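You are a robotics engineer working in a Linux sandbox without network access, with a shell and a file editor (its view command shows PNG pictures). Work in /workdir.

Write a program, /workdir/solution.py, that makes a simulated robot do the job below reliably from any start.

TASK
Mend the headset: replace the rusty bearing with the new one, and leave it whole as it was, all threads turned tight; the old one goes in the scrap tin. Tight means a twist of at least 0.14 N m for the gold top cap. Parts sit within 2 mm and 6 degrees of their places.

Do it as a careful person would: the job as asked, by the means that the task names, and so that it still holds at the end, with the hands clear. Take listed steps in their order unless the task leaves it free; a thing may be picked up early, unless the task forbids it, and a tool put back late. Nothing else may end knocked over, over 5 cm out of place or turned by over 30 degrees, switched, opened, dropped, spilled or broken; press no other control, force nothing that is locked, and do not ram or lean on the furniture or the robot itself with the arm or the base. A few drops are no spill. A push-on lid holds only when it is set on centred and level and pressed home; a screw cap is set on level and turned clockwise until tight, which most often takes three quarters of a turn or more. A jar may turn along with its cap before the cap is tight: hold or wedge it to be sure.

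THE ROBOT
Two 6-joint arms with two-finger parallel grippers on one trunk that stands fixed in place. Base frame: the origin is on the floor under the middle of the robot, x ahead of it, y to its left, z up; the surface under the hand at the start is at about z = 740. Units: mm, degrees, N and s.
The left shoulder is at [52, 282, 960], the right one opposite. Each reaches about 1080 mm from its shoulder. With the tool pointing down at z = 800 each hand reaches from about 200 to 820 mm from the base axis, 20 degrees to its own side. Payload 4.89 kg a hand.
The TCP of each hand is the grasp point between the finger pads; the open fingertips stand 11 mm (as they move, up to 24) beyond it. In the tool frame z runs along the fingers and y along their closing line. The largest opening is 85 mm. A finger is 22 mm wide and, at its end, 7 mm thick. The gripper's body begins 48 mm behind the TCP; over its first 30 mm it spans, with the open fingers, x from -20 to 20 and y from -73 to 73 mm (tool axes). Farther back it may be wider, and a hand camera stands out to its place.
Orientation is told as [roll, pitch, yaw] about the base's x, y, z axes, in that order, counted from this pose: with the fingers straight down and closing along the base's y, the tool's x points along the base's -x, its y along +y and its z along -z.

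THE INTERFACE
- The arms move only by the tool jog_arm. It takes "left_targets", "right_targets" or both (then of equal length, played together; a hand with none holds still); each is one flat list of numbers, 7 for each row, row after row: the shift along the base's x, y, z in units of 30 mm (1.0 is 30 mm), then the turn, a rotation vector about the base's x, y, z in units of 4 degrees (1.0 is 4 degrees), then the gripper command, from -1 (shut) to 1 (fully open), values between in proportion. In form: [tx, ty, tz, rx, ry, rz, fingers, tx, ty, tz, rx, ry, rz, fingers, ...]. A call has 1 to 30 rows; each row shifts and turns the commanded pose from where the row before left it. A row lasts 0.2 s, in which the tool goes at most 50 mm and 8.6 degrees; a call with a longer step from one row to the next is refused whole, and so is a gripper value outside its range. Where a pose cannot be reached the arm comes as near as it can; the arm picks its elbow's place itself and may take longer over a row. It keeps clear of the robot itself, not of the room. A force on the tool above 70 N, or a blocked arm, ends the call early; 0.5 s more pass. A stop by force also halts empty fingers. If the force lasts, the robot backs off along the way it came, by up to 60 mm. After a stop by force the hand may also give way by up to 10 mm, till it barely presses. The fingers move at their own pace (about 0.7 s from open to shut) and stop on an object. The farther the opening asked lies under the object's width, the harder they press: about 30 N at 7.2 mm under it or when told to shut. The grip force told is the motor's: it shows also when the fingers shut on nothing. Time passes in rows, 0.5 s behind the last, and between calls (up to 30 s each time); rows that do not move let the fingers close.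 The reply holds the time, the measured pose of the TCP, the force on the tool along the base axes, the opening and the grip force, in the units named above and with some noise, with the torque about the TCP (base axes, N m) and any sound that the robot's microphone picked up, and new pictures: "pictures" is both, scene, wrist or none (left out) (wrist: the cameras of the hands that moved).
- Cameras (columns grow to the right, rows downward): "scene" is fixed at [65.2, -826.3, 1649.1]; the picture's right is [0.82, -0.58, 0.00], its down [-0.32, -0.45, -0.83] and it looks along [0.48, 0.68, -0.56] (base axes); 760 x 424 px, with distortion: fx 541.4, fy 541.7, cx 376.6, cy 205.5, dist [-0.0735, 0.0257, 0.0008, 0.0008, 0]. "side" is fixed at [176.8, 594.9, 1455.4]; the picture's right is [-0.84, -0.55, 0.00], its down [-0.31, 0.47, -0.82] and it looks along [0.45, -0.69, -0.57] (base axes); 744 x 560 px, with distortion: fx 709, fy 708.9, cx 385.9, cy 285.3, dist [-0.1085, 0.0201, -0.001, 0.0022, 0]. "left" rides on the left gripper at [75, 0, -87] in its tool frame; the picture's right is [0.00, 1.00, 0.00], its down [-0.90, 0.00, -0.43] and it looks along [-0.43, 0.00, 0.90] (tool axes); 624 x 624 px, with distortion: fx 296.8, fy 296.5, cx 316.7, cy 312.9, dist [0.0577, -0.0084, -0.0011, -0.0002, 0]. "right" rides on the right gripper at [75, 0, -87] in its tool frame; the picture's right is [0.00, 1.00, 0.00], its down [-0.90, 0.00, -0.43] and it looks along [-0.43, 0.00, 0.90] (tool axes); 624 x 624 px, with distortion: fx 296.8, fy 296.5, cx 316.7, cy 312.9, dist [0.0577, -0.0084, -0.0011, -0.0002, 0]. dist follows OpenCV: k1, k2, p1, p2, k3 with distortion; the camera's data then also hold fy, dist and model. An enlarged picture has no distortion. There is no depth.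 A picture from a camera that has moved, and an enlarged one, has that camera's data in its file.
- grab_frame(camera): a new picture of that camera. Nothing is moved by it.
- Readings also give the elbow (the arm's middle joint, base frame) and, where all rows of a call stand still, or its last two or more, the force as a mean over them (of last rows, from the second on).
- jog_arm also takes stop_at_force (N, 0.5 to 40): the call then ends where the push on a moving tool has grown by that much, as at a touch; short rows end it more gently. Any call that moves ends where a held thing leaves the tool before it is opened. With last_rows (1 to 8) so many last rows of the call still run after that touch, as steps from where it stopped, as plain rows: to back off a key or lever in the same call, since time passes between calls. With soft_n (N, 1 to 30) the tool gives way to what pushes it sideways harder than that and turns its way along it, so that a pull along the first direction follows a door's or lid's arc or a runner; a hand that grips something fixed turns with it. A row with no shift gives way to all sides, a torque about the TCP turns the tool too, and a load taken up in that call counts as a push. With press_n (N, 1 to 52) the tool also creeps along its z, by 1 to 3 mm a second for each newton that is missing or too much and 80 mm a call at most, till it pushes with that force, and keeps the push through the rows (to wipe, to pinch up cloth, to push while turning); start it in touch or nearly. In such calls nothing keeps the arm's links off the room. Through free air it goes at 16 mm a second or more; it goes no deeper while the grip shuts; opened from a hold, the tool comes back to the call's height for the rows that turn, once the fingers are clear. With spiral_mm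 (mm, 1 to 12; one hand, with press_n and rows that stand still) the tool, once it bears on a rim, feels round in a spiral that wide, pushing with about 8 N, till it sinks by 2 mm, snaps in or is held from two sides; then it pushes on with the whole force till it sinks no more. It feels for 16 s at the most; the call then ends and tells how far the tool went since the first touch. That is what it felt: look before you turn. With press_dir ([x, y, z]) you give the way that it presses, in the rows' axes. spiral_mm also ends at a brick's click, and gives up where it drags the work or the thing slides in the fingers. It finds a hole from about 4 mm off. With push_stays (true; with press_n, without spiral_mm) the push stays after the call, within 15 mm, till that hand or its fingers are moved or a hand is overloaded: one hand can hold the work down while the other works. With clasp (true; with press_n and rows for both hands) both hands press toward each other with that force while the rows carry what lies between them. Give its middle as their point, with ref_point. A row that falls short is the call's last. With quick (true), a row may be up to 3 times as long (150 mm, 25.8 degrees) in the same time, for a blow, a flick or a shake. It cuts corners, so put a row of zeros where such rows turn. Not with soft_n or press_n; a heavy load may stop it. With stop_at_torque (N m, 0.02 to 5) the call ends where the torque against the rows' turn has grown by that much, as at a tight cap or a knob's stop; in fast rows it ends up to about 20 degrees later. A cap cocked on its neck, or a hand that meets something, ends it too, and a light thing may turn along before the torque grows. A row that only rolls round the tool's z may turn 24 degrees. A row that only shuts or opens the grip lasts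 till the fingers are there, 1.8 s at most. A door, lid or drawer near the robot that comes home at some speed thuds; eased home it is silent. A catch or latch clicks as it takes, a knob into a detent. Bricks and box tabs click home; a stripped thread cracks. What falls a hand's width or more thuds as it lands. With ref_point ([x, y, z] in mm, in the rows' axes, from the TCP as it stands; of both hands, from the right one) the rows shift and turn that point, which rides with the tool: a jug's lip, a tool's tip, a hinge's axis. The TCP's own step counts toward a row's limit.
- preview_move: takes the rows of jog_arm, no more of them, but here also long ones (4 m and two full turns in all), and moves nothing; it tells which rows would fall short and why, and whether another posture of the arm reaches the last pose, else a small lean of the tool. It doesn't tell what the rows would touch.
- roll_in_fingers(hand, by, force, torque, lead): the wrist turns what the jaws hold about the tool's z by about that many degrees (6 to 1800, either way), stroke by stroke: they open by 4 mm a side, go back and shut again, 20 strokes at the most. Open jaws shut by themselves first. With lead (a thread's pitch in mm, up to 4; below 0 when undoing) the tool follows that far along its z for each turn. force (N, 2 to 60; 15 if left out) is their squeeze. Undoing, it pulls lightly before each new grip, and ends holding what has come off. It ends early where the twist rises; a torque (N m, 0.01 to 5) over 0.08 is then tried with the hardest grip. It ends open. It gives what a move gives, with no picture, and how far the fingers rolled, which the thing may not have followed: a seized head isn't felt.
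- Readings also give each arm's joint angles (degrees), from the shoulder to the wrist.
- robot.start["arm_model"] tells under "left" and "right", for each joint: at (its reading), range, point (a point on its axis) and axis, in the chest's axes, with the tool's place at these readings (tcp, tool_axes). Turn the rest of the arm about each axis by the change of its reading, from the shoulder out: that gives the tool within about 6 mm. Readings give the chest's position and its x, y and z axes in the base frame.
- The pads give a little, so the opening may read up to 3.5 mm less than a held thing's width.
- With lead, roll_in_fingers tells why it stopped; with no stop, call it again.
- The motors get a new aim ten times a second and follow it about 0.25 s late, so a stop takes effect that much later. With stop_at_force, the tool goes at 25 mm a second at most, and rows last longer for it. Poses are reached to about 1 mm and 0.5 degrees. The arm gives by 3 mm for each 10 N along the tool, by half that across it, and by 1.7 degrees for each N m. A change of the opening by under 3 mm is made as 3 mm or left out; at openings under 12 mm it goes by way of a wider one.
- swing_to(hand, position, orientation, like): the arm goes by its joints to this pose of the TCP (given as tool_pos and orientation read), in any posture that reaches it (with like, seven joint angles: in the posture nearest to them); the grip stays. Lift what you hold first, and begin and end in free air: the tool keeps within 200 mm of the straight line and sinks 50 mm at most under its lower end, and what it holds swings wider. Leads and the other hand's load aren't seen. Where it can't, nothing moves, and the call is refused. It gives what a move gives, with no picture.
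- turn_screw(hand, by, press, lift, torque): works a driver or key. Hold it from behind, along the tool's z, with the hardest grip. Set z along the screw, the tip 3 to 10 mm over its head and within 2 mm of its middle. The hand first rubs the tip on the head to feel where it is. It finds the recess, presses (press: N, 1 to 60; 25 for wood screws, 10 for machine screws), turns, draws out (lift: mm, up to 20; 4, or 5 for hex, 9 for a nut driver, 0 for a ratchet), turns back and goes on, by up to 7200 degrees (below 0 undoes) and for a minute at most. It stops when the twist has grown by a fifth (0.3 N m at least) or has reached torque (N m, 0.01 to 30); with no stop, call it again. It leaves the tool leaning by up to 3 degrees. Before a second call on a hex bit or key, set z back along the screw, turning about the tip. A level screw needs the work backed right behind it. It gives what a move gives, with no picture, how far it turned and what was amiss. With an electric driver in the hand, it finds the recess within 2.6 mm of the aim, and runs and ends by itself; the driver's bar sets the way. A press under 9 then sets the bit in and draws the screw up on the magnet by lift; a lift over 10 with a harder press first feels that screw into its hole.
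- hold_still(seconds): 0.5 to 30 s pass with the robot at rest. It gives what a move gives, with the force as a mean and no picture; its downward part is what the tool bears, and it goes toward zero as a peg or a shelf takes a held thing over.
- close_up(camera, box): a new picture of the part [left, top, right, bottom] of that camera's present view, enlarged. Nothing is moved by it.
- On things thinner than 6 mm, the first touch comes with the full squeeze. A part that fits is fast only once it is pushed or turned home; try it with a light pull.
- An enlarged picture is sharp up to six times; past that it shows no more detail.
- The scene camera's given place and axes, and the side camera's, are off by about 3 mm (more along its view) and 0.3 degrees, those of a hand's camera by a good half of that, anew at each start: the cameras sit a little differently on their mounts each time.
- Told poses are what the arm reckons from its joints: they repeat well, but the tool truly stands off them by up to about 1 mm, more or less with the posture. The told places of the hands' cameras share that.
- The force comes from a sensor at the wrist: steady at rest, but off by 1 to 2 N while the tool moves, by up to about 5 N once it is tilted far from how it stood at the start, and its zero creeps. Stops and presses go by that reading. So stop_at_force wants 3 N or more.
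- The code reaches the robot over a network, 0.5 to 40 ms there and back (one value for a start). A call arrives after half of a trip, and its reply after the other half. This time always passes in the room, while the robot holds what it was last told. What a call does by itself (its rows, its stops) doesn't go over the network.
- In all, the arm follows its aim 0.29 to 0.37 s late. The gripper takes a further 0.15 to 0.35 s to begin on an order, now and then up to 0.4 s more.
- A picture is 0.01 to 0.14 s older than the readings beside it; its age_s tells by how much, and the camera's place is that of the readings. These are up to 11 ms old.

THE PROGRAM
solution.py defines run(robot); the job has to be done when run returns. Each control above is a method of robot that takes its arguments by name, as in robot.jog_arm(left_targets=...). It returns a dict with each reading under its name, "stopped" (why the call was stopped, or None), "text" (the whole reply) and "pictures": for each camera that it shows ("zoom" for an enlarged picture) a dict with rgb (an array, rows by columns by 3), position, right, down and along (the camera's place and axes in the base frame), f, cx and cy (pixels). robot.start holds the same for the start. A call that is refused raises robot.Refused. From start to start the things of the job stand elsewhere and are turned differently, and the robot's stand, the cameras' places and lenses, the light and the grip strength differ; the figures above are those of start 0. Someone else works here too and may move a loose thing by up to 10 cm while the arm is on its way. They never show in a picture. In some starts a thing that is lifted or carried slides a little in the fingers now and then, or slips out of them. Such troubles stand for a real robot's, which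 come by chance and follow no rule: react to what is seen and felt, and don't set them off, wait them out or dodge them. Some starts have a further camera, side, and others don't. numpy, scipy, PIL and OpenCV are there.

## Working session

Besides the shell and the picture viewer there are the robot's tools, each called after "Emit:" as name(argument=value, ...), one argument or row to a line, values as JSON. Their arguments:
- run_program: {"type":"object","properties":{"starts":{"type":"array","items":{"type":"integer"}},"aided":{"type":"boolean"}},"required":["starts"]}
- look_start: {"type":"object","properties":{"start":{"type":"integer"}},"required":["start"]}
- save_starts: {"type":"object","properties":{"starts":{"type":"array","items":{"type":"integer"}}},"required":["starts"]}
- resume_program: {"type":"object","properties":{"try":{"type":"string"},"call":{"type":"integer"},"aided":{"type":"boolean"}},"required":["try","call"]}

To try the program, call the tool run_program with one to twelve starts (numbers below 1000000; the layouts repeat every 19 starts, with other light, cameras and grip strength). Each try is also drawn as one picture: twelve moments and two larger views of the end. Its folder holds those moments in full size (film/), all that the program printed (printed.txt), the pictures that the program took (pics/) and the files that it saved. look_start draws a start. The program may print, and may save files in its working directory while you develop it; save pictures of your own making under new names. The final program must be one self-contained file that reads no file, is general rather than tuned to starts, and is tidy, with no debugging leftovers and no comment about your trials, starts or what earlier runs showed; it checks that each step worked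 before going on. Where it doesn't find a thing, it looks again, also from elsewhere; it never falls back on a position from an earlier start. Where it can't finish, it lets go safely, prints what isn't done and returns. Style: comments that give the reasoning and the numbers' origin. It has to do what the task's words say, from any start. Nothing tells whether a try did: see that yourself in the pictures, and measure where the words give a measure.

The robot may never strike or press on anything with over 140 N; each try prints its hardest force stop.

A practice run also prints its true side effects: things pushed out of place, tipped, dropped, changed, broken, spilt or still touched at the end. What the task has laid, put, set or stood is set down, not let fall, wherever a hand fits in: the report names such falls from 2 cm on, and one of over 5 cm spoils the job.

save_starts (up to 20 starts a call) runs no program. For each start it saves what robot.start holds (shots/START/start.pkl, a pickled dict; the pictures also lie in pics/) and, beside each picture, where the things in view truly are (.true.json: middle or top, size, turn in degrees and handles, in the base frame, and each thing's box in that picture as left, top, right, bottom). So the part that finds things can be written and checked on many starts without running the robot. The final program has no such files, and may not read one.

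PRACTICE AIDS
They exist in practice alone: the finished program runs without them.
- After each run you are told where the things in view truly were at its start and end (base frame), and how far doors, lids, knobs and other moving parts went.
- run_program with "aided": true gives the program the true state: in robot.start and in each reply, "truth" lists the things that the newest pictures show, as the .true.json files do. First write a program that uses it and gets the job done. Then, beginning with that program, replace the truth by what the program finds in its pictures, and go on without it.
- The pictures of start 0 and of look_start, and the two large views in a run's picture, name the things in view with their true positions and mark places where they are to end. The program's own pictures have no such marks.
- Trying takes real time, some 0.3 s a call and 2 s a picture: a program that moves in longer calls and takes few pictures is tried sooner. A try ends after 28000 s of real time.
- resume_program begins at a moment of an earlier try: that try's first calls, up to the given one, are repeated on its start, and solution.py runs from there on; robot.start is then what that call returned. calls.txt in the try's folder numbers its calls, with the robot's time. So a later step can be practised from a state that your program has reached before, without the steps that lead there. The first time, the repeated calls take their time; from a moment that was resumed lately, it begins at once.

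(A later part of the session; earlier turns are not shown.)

```bash
cd /workdir; python3 -c "
import pickle,json,glob
for i in range(19):
    s=pickle.load(open(f'shots/{i}/start.pkl','rb'))
    print('==',i,list(s['pictures']),s['left_tool_pos'],s['left_orientation'],s['right_tool_pos'],s['right_orientation'],s['chest position'])
    seen={}
    for f in glob.glob(f'shots/{i}/pics/*.true.json'):
        d=json.load(open(f))
        L=d if isinstance(d,list) else d.get('things',d)
        for t in L:
            seen[t['name']]={k:v for k,v in t.items() if k not in('name','box')}
    for k,v in sorted(seen.items()): print('  ',k,v)
"
```

```text
== 0 ['scene', 'right', 'left', 'side'] [496.4, 260.5, 1192.0] [0.0, -0.1, 0.0] [517.4, -216.0, 1165.7] [0.0, 0.0, 0.0] [0.2, 0.0, 960.1]
   black bearing cover {'centre': [605.0, 25.0, 862.0], 'size': [46.0, 46.0, 12.0], 'yaw': -90.0, 'tilt': 0, 'foot_top_z': [857.0, 868.0]}
   black cog spacer {'centre': [575.0, 310.0, 761.0], 'size': [41.0, 42.0, 3.0], 'yaw': -90.0, 'tilt': 0, 'foot_top_z': [760.0, 763.0]}
   gold top cap {'centre': [605.0, 25.0, 924.0], 'size': [34.0, 34.0, 20.0], 'yaw': -90.0, 'tilt': 0, 'foot_top_z': [915.0, 934.0]}
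   green head tube {'centre': [605.0, 25.0, 815.0], 'size': [47.0, 47.0, 80.0], 'yaw': -90.0, 'tilt': 0, 'foot_top_z': [775.0, 855.0]}
   new bearing {'centre': [588.0, -87.0, 762.0], 'size': [41.0, 41.0, 8.0], 'yaw': -90.0, 'tilt': 0, 'foot_top_z': [758.0, 766.0]}
   red steerer sleeve {'centre': [605.0, 25.0, 875.0], 'size': [34.0, 34.0, 15.0], 'yaw': -90.0, 'tilt': 0, 'foot_top_z': [868.0, 883.0]}
   scrap tin {'top': [678.0, -127.0, 744.0], 'size': [100.0, 76.0], 'yaw': -80.0}
   short black stem {'centre': [573.0, 25.0, 903.0], 'size': [40.0, 116.0, 40.0], 'yaw': -90.0, 'tilt': 0, 'foot_top_z': [883.0, 923.0]}
== 1 ['scene', 'right', 'left', 'side'] [380.8, 73.1, 1217.4] [0.0, 0.0, 0.0] [442.9, -343.4, 1213.1] [0.0, 0.0, 0.0] [0.1, -0.1, 960.1]
   black bearing cover {'centre': [905.0, -175.0, 862.0], 'size': [46.0, 46.0, 12.0], 'yaw': -90.0, 'tilt': 0, 'foot_top_z': [857.0, 868.0]}
   gold top cap {'centre': [905.0, -175.0, 924.0], 'size': [34.0, 34.0, 20.0], 'yaw': -90.0, 'tilt': 0, 'foot_top_z': [915.0, 934.0]}
   green head tube {'centre': [905.0, -175.0, 815.0], 'size': [47.0, 47.0, 80.0], 'yaw': -90.0, 'tilt': 0, 'foot_top_z': [775.0, 855.0]}
   new bearing {'centre': [888.0, -287.0, 762.0], 'size': [41.0, 41.0, 8.0], 'yaw': -90.0, 'tilt': 0, 'foot_top_z': [758.0, 766.0]}
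   red steerer sleeve {'centre': [905.0, -175.0, 875.0], 'size': [34.0, 34.0, 15.0], 'yaw': -90.0, 'tilt': 0, 'foot_top_z': [868.0, 883.0]}
   scrap tin {'top': [895.0, -381.0, 744.0], 'size': [100.0, 76.0], 'yaw': 19.0}
   short black stem {'centre': [873.0, -175.0, 903.0], 'size': [40.0, 116.0, 40.0], 'yaw': -90.0, 'tilt': 0, 'foot_top_z': [883.0, 923.0]}
== 2 ['scene', 'right', 'left', 'side'] [529.9, 181.5, 1180.9] [0.0, 0.0, -0.1] [491.1, -269.8, 1189.7] [0.0, 0.0, 0.0] [0.1, 0.1, 959.9]
   black bearing cover {'centre': [655.0, -25.0, 862.0], 'size': [46.0, 46.0, 12.0], 'yaw': -90.0, 'tilt': 0, 'foot_top_z': [857.0, 868.0]}
   black cog spacer {'centre': [625.0, 260.0, 761.0], 'size': [41.0, 42.0, 3.0], 'yaw': -90.0, 'tilt': 0, 'foot_top_z': [760.0, 763.0]}
   gold top cap {'centre': [655.0, -25.0, 924.0], 'size': [34.0, 34.0, 20.0], 'yaw': -90.0, 'tilt': 0, 'foot_top_z': [915.0, 934.0]}
   green head tube {'centre': [655.0, -25.0, 815.0], 'size': [47.0, 47.0, 80.0], 'yaw': -90.0, 'tilt': 0, 'foot_top_z': [775.0, 855.0]}
   new bearing {'centre': [638.0, -137.0, 762.0], 'size': [41.0, 41.0, 8.0], 'yaw': -90.0, 'tilt': 0, 'foot_top_z': [758.0, 766.0]}
   red steerer sleeve {'centre': [655.0, -25.0, 875.0], 'size': [34.0, 34.0, 15.0], 'yaw': -90.0, 'tilt': 0, 'foot_top_z': [868.0, 883.0]}
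   scrap tin {'top': [728.0, -212.0, 744.0], 'size': [100.0, 76.0], 'yaw': -92.0}
   short black stem {'centre': [623.0, -25.0, 903.0], 'size': [40.0, 116.0, 40.0], 'yaw': -90.0, 'tilt': 0, 'foot_top_z': [883.0, 923.0]}
== 3 ['scene', 'right', 'left', 'side'] [567.6, 483.2, 1188.1] [0.0, 0.0, 0.0] [468.9, -73.7, 1197.2] [0.0, -0.1, 0.1] [-0.0, -0.1, 960.0]
   black bearing cover {'centre': [605.0, 225.0, 862.0], 'size': [46.0, 46.0, 12.0], 'yaw': -90.0, 'tilt': 0, 'foot_top_z': [857.0, 868.0]}
   black cog spacer {'centre': [575.0, 580.0, 761.0], 'size': [41.0, 42.0, 3.0], 'yaw': -90.0, 'tilt': 0, 'foot_top_z': [760.0, 763.0]}
   gold base shim {'centre': [645.0, 580.0, 761.0], 'size': [41.0, 42.0, 2.0], 'yaw': -90.0, 'tilt': 0, 'foot_top_z': [760.0, 762.0]}
   gold top cap {'centre': [605.0, 225.0, 924.0], 'size': [34.0, 34.0, 20.0], 'yaw': -90.0, 'tilt': 0, 'foot_top_z': [915.0, 934.0]}
   green head tube {'centre': [605.0, 225.0, 815.0], 'size': [47.0, 47.0, 80.0], 'yaw': -90.0, 'tilt': 0, 'foot_top_z': [775.0, 855.0]}
   new bearing {'centre': [588.0, 113.0, 762.0], 'size': [41.0, 41.0, 8.0], 'yaw': -90.0, 'tilt': 0, 'foot_top_z': [758.0, 766.0]}
   red steerer sleeve {'centre': [605.0, 225.0, 875.0], 'size': [34.0, 34.0, 15.0], 'yaw': -90.0, 'tilt': 0, 'foot_top_z': [868.0, 883.0]}
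   scrap tin {'top': [682.0, 41.0, 744.0], 'size': [100.0, 76.0], 'yaw': -80.0}
   short black stem {'centre': [573.0, 225.0, 903.0], 'size': [40.0, 116.0, 40.0], 'yaw': -90.0, 'tilt': 0, 'foot_top_z': [883.0, 923.0]}
== 4 ['scene', 'right', 'left', 'side'] [568.4, 292.6, 1114.6] [0.0, 0.1, 0.1] [511.9, -228.1, 1213.5] [0.0, 0.0, 0.0] [0.2, -0.1, 960.2]
   black bearing cover {'centre': [855.0, 75.0, 862.0], 'size': [46.0, 46.0, 12.0], 'yaw': -90.0, 'tilt': 0, 'foot_top_z': [857.0, 868.0]}
   black cog spacer {'centre': [825.0, 360.0, 761.0], 'size': [41.0, 42.0, 3.0], 'yaw': -90.0, 'tilt': 0, 'foot_top_z': [760.0, 763.0]}
   gold top cap {'centre': [855.0, 75.0, 924.0], 'size': [34.0, 34.0, 20.0], 'yaw': -90.0, 'tilt': 0, 'foot_top_z': [915.0, 934.0]}
   green head tube {'centre': [855.0, 75.0, 815.0], 'size': [47.0, 47.0, 80.0], 'yaw': -90.0, 'tilt': 0, 'foot_top_z': [775.0, 855.0]}
   new bearing {'centre': [838.0, -37.0, 762.0], 'size': [41.0, 41.0, 8.0], 'yaw': -90.0, 'tilt': 0, 'foot_top_z': [758.0, 766.0]}
   red steerer sleeve {'centre': [855.0, 75.0, 875.0], 'size': [34.0, 34.0, 15.0], 'yaw': -90.0, 'tilt': 0, 'foot_top_z': [868.0, 883.0]}
   scrap tin {'top': [927.0, -88.0, 744.0], 'size': [100.0, 76.0], 'yaw': -80.0}
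   short black stem {'centre': [823.0, 75.0, 903.0], 'size': [40.0, 116.0, 40.0], 'yaw': -90.0, 'tilt': 0, 'foot_top_z': [883.0, 923.0]}
== 5 ['scene', 'right', 'left', 'side'] [524.2, 199.0, 1189.5] [0.0, 0.0, -0.1] [533.7, -170.0, 1154.2] [0.0, 0.1, 0.0] [0.1, 0.3, 959.9]
   black bearing cover {'centre': [705.0, 25.0, 862.0], 'size': [46.0, 46.0, 12.0], 'yaw': -90.0, 'tilt': 0, 'foot_top_z': [857.0, 868.0]}
   gold top cap {'centre': [705.0, 25.0, 924.0], 'size': [34.0, 34.0, 20.0], 'yaw': -90.0, 'tilt': 0, 'foot_top_z': [915.0, 934.0]}
   green head tube {'centre': [705.0, 25.0, 815.0], 'size': [47.0, 47.0, 80.0], 'yaw': -90.0, 'tilt': 0, 'foot_top_z': [775.0, 855.0]}
   new bearing {'centre': [688.0, -87.0, 762.0], 'size': [41.0, 41.0, 8.0], 'yaw': -90.0, 'tilt': 0, 'foot_top_z': [758.0, 766.0]}
   red steerer sleeve {'centre': [705.0, 25.0, 875.0], 'size': [34.0, 34.0, 15.0], 'yaw': -90.0, 'tilt': 0, 'foot_top_z': [868.0, 883.0]}
   scrap tin {'centre': [631.0, -184.0, 754.0], 'size': [110.0, 85.0, 28.0], 'yaw': -1.0, 'tilt': 0, 'foot_top_z': [740.0, 768.0]}
   short black stem {'centre': [673.0, 25.0, 903.0], 'size': [40.0, 116.0, 40.0], 'yaw': -90.0, 'tilt': 0, 'foot_top_z': [883.0, 923.0]}
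== 6 ['scene', 'right', 'left', 'side'] [471.7, -52.6, 1145.2] [0.0, -0.1, 0.0] [473.5, -422.9, 1151.6] [0.1, 0.0, -0.1] [-0.0, -0.1, 960.2]
   black bearing cover {'centre': [555.0, -225.0, 862.0], 'size': [46.0, 46.0, 12.0], 'yaw': -90.0, 'tilt': 0, 'foot_top_z': [857.0, 868.0]}
   black cog spacer {'centre': [665.0, 60.0, 761.0], 'size': [41.0, 42.0, 3.0], 'yaw': -90.0, 'tilt': 0, 'foot_top_z': [760.0, 763.0]}
   gold base shim {'centre': [595.0, 130.0, 761.0], 'size': [41.0, 42.0, 2.0], 'yaw': -90.0, 'tilt': 0, 'foot_top_z': [760.0, 762.0]}
   gold top cap {'centre': [555.0, -225.0, 924.0], 'size': [34.0, 34.0, 20.0], 'yaw': -90.0, 'tilt': 0, 'foot_top_z': [915.0, 934.0]}
   green head tube {'centre': [555.0, -225.0, 815.0], 'size': [47.0, 47.0, 80.0], 'yaw': -90.0, 'tilt': 0, 'foot_top_z': [775.0, 855.0]}
   new bearing {'centre': [538.0, -337.0, 762.0], 'size': [41.0, 41.0, 8.0], 'yaw': -90.0, 'tilt': 0, 'foot_top_z': [758.0, 766.0]}
   red steerer sleeve {'centre': [555.0, -225.0, 875.0], 'size': [34.0, 34.0, 15.0], 'yaw': -90.0, 'tilt': 0, 'foot_top_z': [868.0, 883.0]}
   rusty bearing {'centre': [555.0, -225.0, 855.0], 'size': [41.0, 41.0, 8.0], 'yaw': -90.0, 'tilt': 0, 'foot_top_z': [851.0, 859.0]}
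   scrap tin {'centre': [631.0, -374.0, 754.0], 'size': [110.0, 85.0, 28.0], 'yaw': -92.0, 'tilt': 0, 'foot_top_z': [740.0, 768.0]}
   short black stem {'centre': [523.0, -225.0, 903.0], 'size': [40.0, 116.0, 40.0], 'yaw': -90.0, 'tilt': 0, 'foot_top_z': [883.0, 923.0]}
== 7 ['scene', 'right', 'left', 'side'] [395.3, 533.7, 1193.0] [0.0, 0.0, 0.1] [472.9, 35.0, 1131.9] [0.0, 0.0, 0.0] [-0.1, 0.1, 960.0]
   black bearing cover {'centre': [655.0, 375.0, 862.0], 'size': [46.0, 46.0, 12.0], 'yaw': -90.0, 'tilt': 0, 'foot_top_z': [857.0, 868.0]}
   gold top cap {'centre': [655.0, 375.0, 924.0], 'size': [34.0, 34.0, 20.0], 'yaw': -90.0, 'tilt': 0, 'foot_top_z': [915.0, 934.0]}
   green head tube {'centre': [655.0, 375.0, 815.0], 'size': [47.0, 47.0, 80.0], 'yaw': -90.0, 'tilt': 0, 'foot_top_z': [775.0, 855.0]}
   new bearing {'centre': [638.0, 263.0, 762.0], 'size': [41.0, 41.0, 8.0], 'yaw': -90.0, 'tilt': 0, 'foot_top_z': [758.0, 766.0]}
   red steerer sleeve {'centre': [655.0, 375.0, 875.0], 'size': [34.0, 34.0, 15.0], 'yaw': -90.0, 'tilt': 0, 'foot_top_z': [868.0, 883.0]}
   rusty bearing {'centre': [655.0, 375.0, 855.0], 'size': [41.0, 41.0, 8.0], 'yaw': -90.0, 'tilt': 0, 'foot_top_z': [851.0, 859.0]}
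   scrap tin {'top': [683.0, 166.0, 744.0], 'size': [100.0, 76.0], 'yaw': -175.0}
   short black stem {'centre': [623.0, 375.0, 903.0], 'size': [40.0, 116.0, 40.0], 'yaw': -90.0, 'tilt': 0, 'foot_top_z': [883.0, 923.0]}
== 8 ['scene', 'right', 'left', 'side'] [580.9, 419.1, 1195.6] [0.0, 0.0, -0.1] [470.5, -58.5, 1176.1] [0.0, 0.0, 0.0] [0.1, 0.1, 959.8]
   black bearing cover {'centre': [755.0, 275.0, 862.0], 'size': [46.0, 46.0, 12.0], 'yaw': -90.0, 'tilt': 0, 'foot_top_z': [857.0, 868.0]}
   gold top cap {'centre': [755.0, 275.0, 924.0], 'size': [34.0, 34.0, 20.0], 'yaw': -90.0, 'tilt': 0, 'foot_top_z': [915.0, 934.0]}
   green head tube {'centre': [755.0, 275.0, 815.0], 'size': [47.0, 47.0, 80.0], 'yaw': -90.0, 'tilt': 0, 'foot_top_z': [775.0, 855.0]}
   new bearing {'centre': [738.0, 163.0, 762.0], 'size': [41.0, 41.0, 8.0], 'yaw': -90.0, 'tilt': 0, 'foot_top_z': [758.0, 766.0]}
   red steerer sleeve {'centre': [755.0, 275.0, 875.0], 'size': [34.0, 34.0, 15.0], 'yaw': -90.0, 'tilt': 0, 'foot_top_z': [868.0, 883.0]}
   scrap tin {'top': [825.0, 94.0, 744.0], 'size': [100.0, 76.0], 'yaw': -95.0}
   short black stem {'centre': [723.0, 275.0, 903.0], 'size': [40.0, 116.0, 40.0], 'yaw': -90.0, 'tilt': 0, 'foot_top_z': [883.0, 923.0]}
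== 9 ['scene', 'right', 'left', 'side'] [496.5, 260.2, 1190.9] [0.0, 0.0, 0.0] [509.9, -232.8, 1146.1] [0.0, 0.0, 0.0] [-0.1, 0.1, 960.1]
   black bearing cover {'centre': [705.0, 25.0, 862.0], 'size': [46.0, 46.0, 12.0], 'yaw': -90.0, 'tilt': 0, 'foot_top_z': [857.0, 868.0]}
   gold top cap {'centre': [705.0, 25.0, 924.0], 'size': [34.0, 34.0, 20.0], 'yaw': -90.0, 'tilt': 0, 'foot_top_z': [915.0, 934.0]}
   green head tube {'centre': [705.0, 25.0, 815.0], 'size': [47.0, 47.0, 80.0], 'yaw': -90.0, 'tilt': 0, 'foot_top_z': [775.0, 855.0]}
   new bearing {'centre': [688.0, -87.0, 762.0], 'size': [41.0, 41.0, 8.0], 'yaw': -90.0, 'tilt': 0, 'foot_top_z': [758.0, 766.0]}
   red steerer sleeve {'centre': [705.0, 25.0, 875.0], 'size': [34.0, 34.0, 15.0], 'yaw': -90.0, 'tilt': 0, 'foot_top_z': [868.0, 883.0]}
   scrap tin {'top': [781.0, -111.0, 744.0], 'size': [100.0, 76.0], 'yaw': -95.0}
   short black stem {'centre': [673.0, 25.0, 903.0], 'size': [40.0, 116.0, 40.0], 'yaw': -90.0, 'tilt': 0, 'foot_top_z': [883.0, 923.0]}
== 10 ['scene', 'right', 'left', 'side'] [470.3, 304.7, 1212.7] [0.0, 0.0, 0.0] [462.5, -108.6, 1166.8] [0.0, -0.1, -0.1] [0.0, -0.1, 960.1]
   black bearing cover {'centre': [555.0, 75.0, 862.0], 'size': [46.0, 46.0, 12.0], 'yaw': -90.0, 'tilt': 0, 'foot_top_z': [857.0, 868.0]}
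   gold top cap {'centre': [555.0, 75.0, 924.0], 'size': [34.0, 34.0, 20.0], 'yaw': -90.0, 'tilt': 0, 'foot_top_z': [915.0, 934.0]}
   green head tube {'centre': [555.0, 75.0, 815.0], 'size': [47.0, 47.0, 80.0], 'yaw': -90.0, 'tilt': 0, 'foot_top_z': [775.0, 855.0]}
   new bearing {'centre': [538.0, -37.0, 762.0], 'size': [41.0, 41.0, 8.0], 'yaw': -90.0, 'tilt': 0, 'foot_top_z': [758.0, 766.0]}
   red steerer sleeve {'centre': [555.0, 75.0, 875.0], 'size': [34.0, 34.0, 15.0], 'yaw': -90.0, 'tilt': 0, 'foot_top_z': [868.0, 883.0]}
   scrap tin {'top': [632.0, -90.0, 744.0], 'size': [100.0, 76.0], 'yaw': -96.0}
   short black stem {'centre': [523.0, 75.0, 903.0], 'size': [40.0, 116.0, 40.0], 'yaw': -90.0, 'tilt': 0, 'foot_top_z': [883.0, 923.0]}
== 11 ['scene', 'right', 'left', 'side'] [505.6, 241.5, 1127.1] [-0.1, 0.1, -0.2] [452.7, -142.2, 1217.5] [0.1, -0.1, 0.1] [0.0, 0.1, 959.9]
   black bearing cover {'centre': [805.0, 125.0, 862.0], 'size': [46.0, 46.0, 12.0], 'yaw': -90.0, 'tilt': 0, 'foot_top_z': [857.0, 868.0]}
   gold top cap {'centre': [805.0, 125.0, 924.0], 'size': [34.0, 34.0, 20.0], 'yaw': -90.0, 'tilt': 0, 'foot_top_z': [915.0, 934.0]}
   green head tube {'centre': [805.0, 125.0, 815.0], 'size': [47.0, 47.0, 80.0], 'yaw': -90.0, 'tilt': 0, 'foot_top_z': [775.0, 855.0]}
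   new bearing {'centre': [788.0, 13.0, 762.0], 'size': [41.0, 41.0, 8.0], 'yaw': -90.0, 'tilt': 0, 'foot_top_z': [758.0, 766.0]}
   red steerer sleeve {'centre': [805.0, 125.0, 875.0], 'size': [34.0, 34.0, 15.0], 'yaw': -90.0, 'tilt': 0, 'foot_top_z': [868.0, 883.0]}
   scrap tin {'top': [875.0, -10.0, 744.0], 'size': [100.0, 76.0], 'yaw': -93.0}
   short black stem {'centre': [773.0, 125.0, 903.0], 'size': [40.0, 116.0, 40.0], 'yaw': -90.0, 'tilt': 0, 'foot_top_z': [883.0, 923.0]}
== 12 ['scene', 'right', 'left', 'side'] [561.3, 329.2, 1197.3] [0.0, 0.0, 0.0] [517.1, -216.9, 1198.5] [0.0, -0.1, -0.1] [0.0, -0.1, 960.0]
   black bearing cover {'centre': [555.0, 75.0, 862.0], 'size': [46.0, 46.0, 12.0], 'yaw': -90.0, 'tilt': 0, 'foot_top_z': [857.0, 868.0]}
   black cog spacer {'centre': [665.0, 360.0, 761.0], 'size': [41.0, 42.0, 3.0], 'yaw': -90.0, 'tilt': 0, 'foot_top_z': [760.0, 763.0]}
   gold base shim {'centre': [595.0, 430.0, 761.0], 'size': [41.0, 42.0, 2.0], 'yaw': -90.0, 'tilt': 0, 'foot_top_z': [760.0, 762.0]}
   gold top cap {'centre': [555.0, 75.0, 924.0], 'size': [34.0, 34.0, 20.0], 'yaw': -90.0, 'tilt': 0, 'foot_top_z': [915.0, 934.0]}
   green head tube {'centre': [555.0, 75.0, 815.0], 'size': [47.0, 47.0, 80.0], 'yaw': -90.0, 'tilt': 0, 'foot_top_z': [775.0, 855.0]}
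   new bearing {'centre': [538.0, -37.0, 762.0], 'size': [41.0, 41.0, 8.0], 'yaw': -90.0, 'tilt': 0, 'foot_top_z': [758.0, 766.0]}
   red steerer sleeve {'centre': [555.0, 75.0, 875.0], 'size': [34.0, 34.0, 15.0], 'yaw': -90.0, 'tilt': 0, 'foot_top_z': [868.0, 883.0]}
   scrap tin {'top': [632.0, -91.0, 744.0], 'size': [100.0, 76.0], 'yaw': -93.0}
   short black stem {'centre': [523.0, 75.0, 903.0], 'size': [40.0, 116.0, 40.0], 'yaw': -90.0, 'tilt': 0, 'foot_top_z': [883.0, 923.0]}
== 13 ['scene', 'right', 'left', 'side'] [451.2, 146.5, 1192.4] [0.0, 0.0, 0.0] [557.8, -239.3, 1193.0] [0.0, 0.0, -0.1] [-0.0, -0.0, 959.9]
   black bearing cover {'centre': [605.0, 25.0, 862.0], 'size': [46.0, 46.0, 12.0], 'yaw': -90.0, 'tilt': 0, 'foot_top_z': [857.0, 868.0]}
   gold top cap {'centre': [605.0, 25.0, 924.0], 'size': [34.0, 34.0, 20.0], 'yaw': -90.0, 'tilt': 0, 'foot_top_z': [915.0, 934.0]}
   green head tube {'centre': [605.0, 25.0, 815.0], 'size': [47.0, 47.0, 80.0], 'yaw': -90.0, 'tilt': 0, 'foot_top_z': [775.0, 855.0]}
   new bearing {'centre': [588.0, -87.0, 762.0], 'size': [41.0, 41.0, 8.0], 'yaw': -90.0, 'tilt': 0, 'foot_top_z': [758.0, 766.0]}
   red steerer sleeve {'centre': [605.0, 25.0, 875.0], 'size': [34.0, 34.0, 15.0], 'yaw': -90.0, 'tilt': 0, 'foot_top_z': [868.0, 883.0]}
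   scrap tin {'top': [679.0, -121.0, 744.0], 'size': [100.0, 76.0], 'yaw': -93.0}
   short black stem {'centre': [573.0, 25.0, 903.0], 'size': [40.0, 116.0, 40.0], 'yaw': -90.0, 'tilt': 0, 'foot_top_z': [883.0, 923.0]}
== 14 ['scene', 'right', 'left', 'side'] [557.9, 273.5, 1114.5] [0.0, 0.0, 0.0] [533.4, -171.6, 1127.5] [0.1, 0.0, 0.0] [0.1, -0.1, 960.1]
   black bearing cover {'centre': [555.0, 75.0, 862.0], 'size': [46.0, 46.0, 12.0], 'yaw': -90.0, 'tilt': 0, 'foot_top_z': [857.0, 868.0]}
   black cog spacer {'centre': [525.0, 500.0, 761.0], 'size': [41.0, 42.0, 3.0], 'yaw': -90.0, 'tilt': 0, 'foot_top_z': [760.0, 763.0]}
   gold base shim {'centre': [595.0, 430.0, 761.0], 'size': [41.0, 42.0, 2.0], 'yaw': -90.0, 'tilt': 0, 'foot_top_z': [760.0, 762.0]}
   gold top cap {'centre': [555.0, 75.0, 924.0], 'size': [34.0, 34.0, 20.0], 'yaw': -90.0, 'tilt': 0, 'foot_top_z': [915.0, 934.0]}
   green head tube {'centre': [555.0, 75.0, 815.0], 'size': [47.0, 47.0, 80.0], 'yaw': -90.0, 'tilt': 0, 'foot_top_z': [775.0, 855.0]}
   new bearing {'centre': [538.0, -37.0, 762.0], 'size': [41.0, 41.0, 8.0], 'yaw': -90.0, 'tilt': 0, 'foot_top_z': [758.0, 766.0]}
   red lockring {'centre': [755.0, 360.0, 760.0], 'size': [38.0, 38.0, 12.0], 'yaw': -90.0, 'tilt': 0, 'foot_top_z': [754.0, 766.0]}
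   red steerer sleeve {'centre': [555.0, 75.0, 875.0], 'size': [34.0, 34.0, 15.0], 'yaw': -90.0, 'tilt': 0, 'foot_top_z': [868.0, 883.0]}
   scrap tin {'centre': [630.0, -94.0, 754.0], 'size': [110.0, 85.0, 28.0], 'yaw': -92.0, 'tilt': 0, 'foot_top_z': [740.0, 768.0]}
   short black stem {'centre': [523.0, 75.0, 903.0], 'size': [40.0, 116.0, 40.0], 'yaw': -90.0, 'tilt': 0, 'foot_top_z': [883.0, 923.0]}
== 15 ['scene', 'right', 'left', 'side'] [474.0, -11.4, 1112.7] [0.0, 0.0, 0.0] [505.3, -507.2, 1162.7] [-0.1, -0.1, 0.1] [0.0, 0.0, 959.9]
   black bearing cover {'centre': [555.0, -225.0, 862.0], 'size': [46.0, 46.0, 12.0], 'yaw': -90.0, 'tilt': 0, 'foot_top_z': [857.0, 868.0]}
   black cog spacer {'centre': [595.0, 200.0, 761.0], 'size': [41.0, 42.0, 3.0], 'yaw': -90.0, 'tilt': 0, 'foot_top_z': [760.0, 763.0]}
   gold base shim {'centre': [595.0, 130.0, 761.0], 'size': [41.0, 42.0, 2.0], 'yaw': -90.0, 'tilt': 0, 'foot_top_z': [760.0, 762.0]}
   gold top cap {'centre': [555.0, -225.0, 924.0], 'size': [34.0, 34.0, 20.0], 'yaw': -90.0, 'tilt': 0, 'foot_top_z': [915.0, 934.0]}
   green head tube {'centre': [555.0, -225.0, 815.0], 'size': [47.0, 47.0, 80.0], 'yaw': -90.0, 'tilt': 0, 'foot_top_z': [775.0, 855.0]}
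   new bearing {'centre': [538.0, -337.0, 762.0], 'size': [41.0, 41.0, 8.0], 'yaw': -90.0, 'tilt': 0, 'foot_top_z': [758.0, 766.0]}
   red steerer sleeve {'centre': [555.0, -225.0, 875.0], 'size': [34.0, 34.0, 15.0], 'yaw': -90.0, 'tilt': 0, 'foot_top_z': [868.0, 883.0]}
   scrap tin {'centre': [426.0, -217.0, 754.0], 'size': [110.0, 85.0, 28.0], 'yaw': -129.0, 'tilt': 0, 'foot_top_z': [740.0, 768.0]}
   short black stem {'centre': [523.0, -225.0, 903.0], 'size': [40.0, 116.0, 40.0], 'yaw': -90.0, 'tilt': 0, 'foot_top_z': [883.0, 923.0]}
== 16 ['scene', 'right', 'left', 'side'] [526.4, 192.3, 1204.2] [0.0, 0.0, 0.0] [503.1, -247.6, 1154.9] [0.0, 0.0, -0.1] [0.0, -0.1, 960.1]
   black bearing cover {'centre': [805.0, 25.0, 862.0], 'size': [46.0, 46.0, 12.0], 'yaw': -90.0, 'tilt': 0, 'foot_top_z': [857.0, 868.0]}
   gold top cap {'centre': [805.0, 25.0, 924.0], 'size': [34.0, 34.0, 20.0], 'yaw': -90.0, 'tilt': 0, 'foot_top_z': [915.0, 934.0]}
   green head tube {'centre': [805.0, 25.0, 815.0], 'size': [47.0, 47.0, 80.0], 'yaw': -90.0, 'tilt': 0, 'foot_top_z': [775.0, 855.0]}
   new bearing {'centre': [788.0, -87.0, 762.0], 'size': [41.0, 41.0, 8.0], 'yaw': -90.0, 'tilt': 0, 'foot_top_z': [758.0, 766.0]}
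   red steerer sleeve {'centre': [805.0, 25.0, 875.0], 'size': [34.0, 34.0, 15.0], 'yaw': -90.0, 'tilt': 0, 'foot_top_z': [868.0, 883.0]}
   scrap tin {'top': [665.0, 13.0, 744.0], 'size': [100.0, 76.0], 'yaw': 120.0}
   short black stem {'centre': [773.0, 25.0, 903.0], 'size': [40.0, 116.0, 40.0], 'yaw': -90.0, 'tilt': 0, 'foot_top_z': [883.0, 923.0]}
== 17 ['scene', 'right', 'left', 'side'] [537.5, 549.8, 1172.7] [0.0, 0.0, 0.0] [473.9, 18.7, 1141.0] [0.0, 0.0, 0.0] [0.1, -0.0, 960.0]
   black bearing cover {'centre': [755.0, 375.0, 862.0], 'size': [46.0, 46.0, 12.0], 'yaw': -90.0, 'tilt': 0, 'foot_top_z': [857.0, 868.0]}
   gold top cap {'centre': [755.0, 375.0, 924.0], 'size': [34.0, 34.0, 20.0], 'yaw': -90.0, 'tilt': 0, 'foot_top_z': [915.0, 934.0]}
   green head tube {'centre': [755.0, 375.0, 815.0], 'size': [47.0, 47.0, 80.0], 'yaw': -90.0, 'tilt': 0, 'foot_top_z': [775.0, 855.0]}
   new bearing {'centre': [738.0, 263.0, 762.0], 'size': [41.0, 41.0, 8.0], 'yaw': -90.0, 'tilt': 0, 'foot_top_z': [758.0, 766.0]}
   red steerer sleeve {'centre': [755.0, 375.0, 875.0], 'size': [34.0, 34.0, 15.0], 'yaw': -90.0, 'tilt': 0, 'foot_top_z': [868.0, 883.0]}
   rusty bearing {'centre': [755.0, 375.0, 855.0], 'size': [41.0, 41.0, 8.0], 'yaw': -90.0, 'tilt': 0, 'foot_top_z': [851.0, 859.0]}
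   scrap tin {'top': [820.0, 199.0, 744.0], 'size': [100.0, 76.0], 'yaw': -87.0}
   short black stem {'centre': [723.0, 375.0, 903.0], 'size': [40.0, 116.0, 40.0], 'yaw': -90.0, 'tilt': 0, 'foot_top_z': [883.0, 923.0]}
== 18 ['scene', 'right', 'left', 'side'] [488.7, 275.0, 1210.6] [0.0, -0.1, 0.1] [531.1, -178.7, 1137.7] [0.0, 0.1, 0.0] [-0.1, -0.0, 960.0]
   black bearing cover {'centre': [555.0, 75.0, 862.0], 'size': [46.0, 46.0, 12.0], 'yaw': -90.0, 'tilt': 0, 'foot_top_z': [857.0, 868.0]}
   gold top cap {'centre': [555.0, 75.0, 924.0], 'size': [34.0, 34.0, 20.0], 'yaw': -90.0, 'tilt': 0, 'foot_top_z': [915.0, 934.0]}
   green head tube {'centre': [555.0, 75.0, 815.0], 'size': [47.0, 47.0, 80.0], 'yaw': -90.0, 'tilt': 0, 'foot_top_z': [775.0, 855.0]}
   new bearing {'centre': [538.0, -37.0, 762.0], 'size': [41.0, 41.0, 8.0], 'yaw': -90.0, 'tilt': 0, 'foot_top_z': [758.0, 766.0]}
   red junior jersey {'centre': [723.0, -301.0, 772.0], 'corners': [[622.0, -250.0, 744.0], [770.0, -418.0, 748.0], [822.0, -345.0, 742.0], [652.0, -201.0, 743.0]], 'top_z': 851.0, 'own_corners': [[644.0, -305.0, 741.0], [716.0, -297.0, 741.0], [772.0, -399.0, 741.0], [668.0, -224.0, 741.0]], 'lies_open': 0.21, 'neck': [807.0, -323.0, 745.0]}
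   red steerer sleeve {'centre': [555.0, 75.0, 875.0], 'size': [34.0, 34.0, 15.0], 'yaw': -90.0, 'tilt': 0, 'foot_top_z': [868.0, 883.0]}
   scrap tin {'top': [396.0, 20.0, 744.0], 'size': [100.0, 76.0], 'yaw': -78.0}
   short black stem {'centre': [523.0, 75.0, 903.0], 'size': [40.0, 116.0, 40.0], 'yaw': -90.0, 'tilt': 0, 'foot_top_z': [883.0, 923.0]}
```

```bash
cd /workdir; mkdir -p v; python3 -c "
import pickle,cv2,numpy as np
for name,ids in (('a',range(0,9)),('b',range(9,19))):
  for cam in ('side','scene'):
    ims=[]
    for i in ids:
        s=pickle.load(open(f'shots/{i}/start.pkl','rb'))
        im=cv2.resize(s['pictures'][cam]['rgb'],(640,440),interpolation=cv2.INTER_AREA)[:,:,::-1].copy()
        cv2.putText(im,str(i),(10,30),0,1,(0,255,255),2)
        ims.append(im)
    while len(ims)%3: ims.append(ims[0]*0)
    cv2.imwrite(f'v/m_{cam}_{name}.jpg',np.vstack([np.hstack(ims[k:k+3]) for k in range(0,len(ims),3)]))
"
```

```text
(no output)
```

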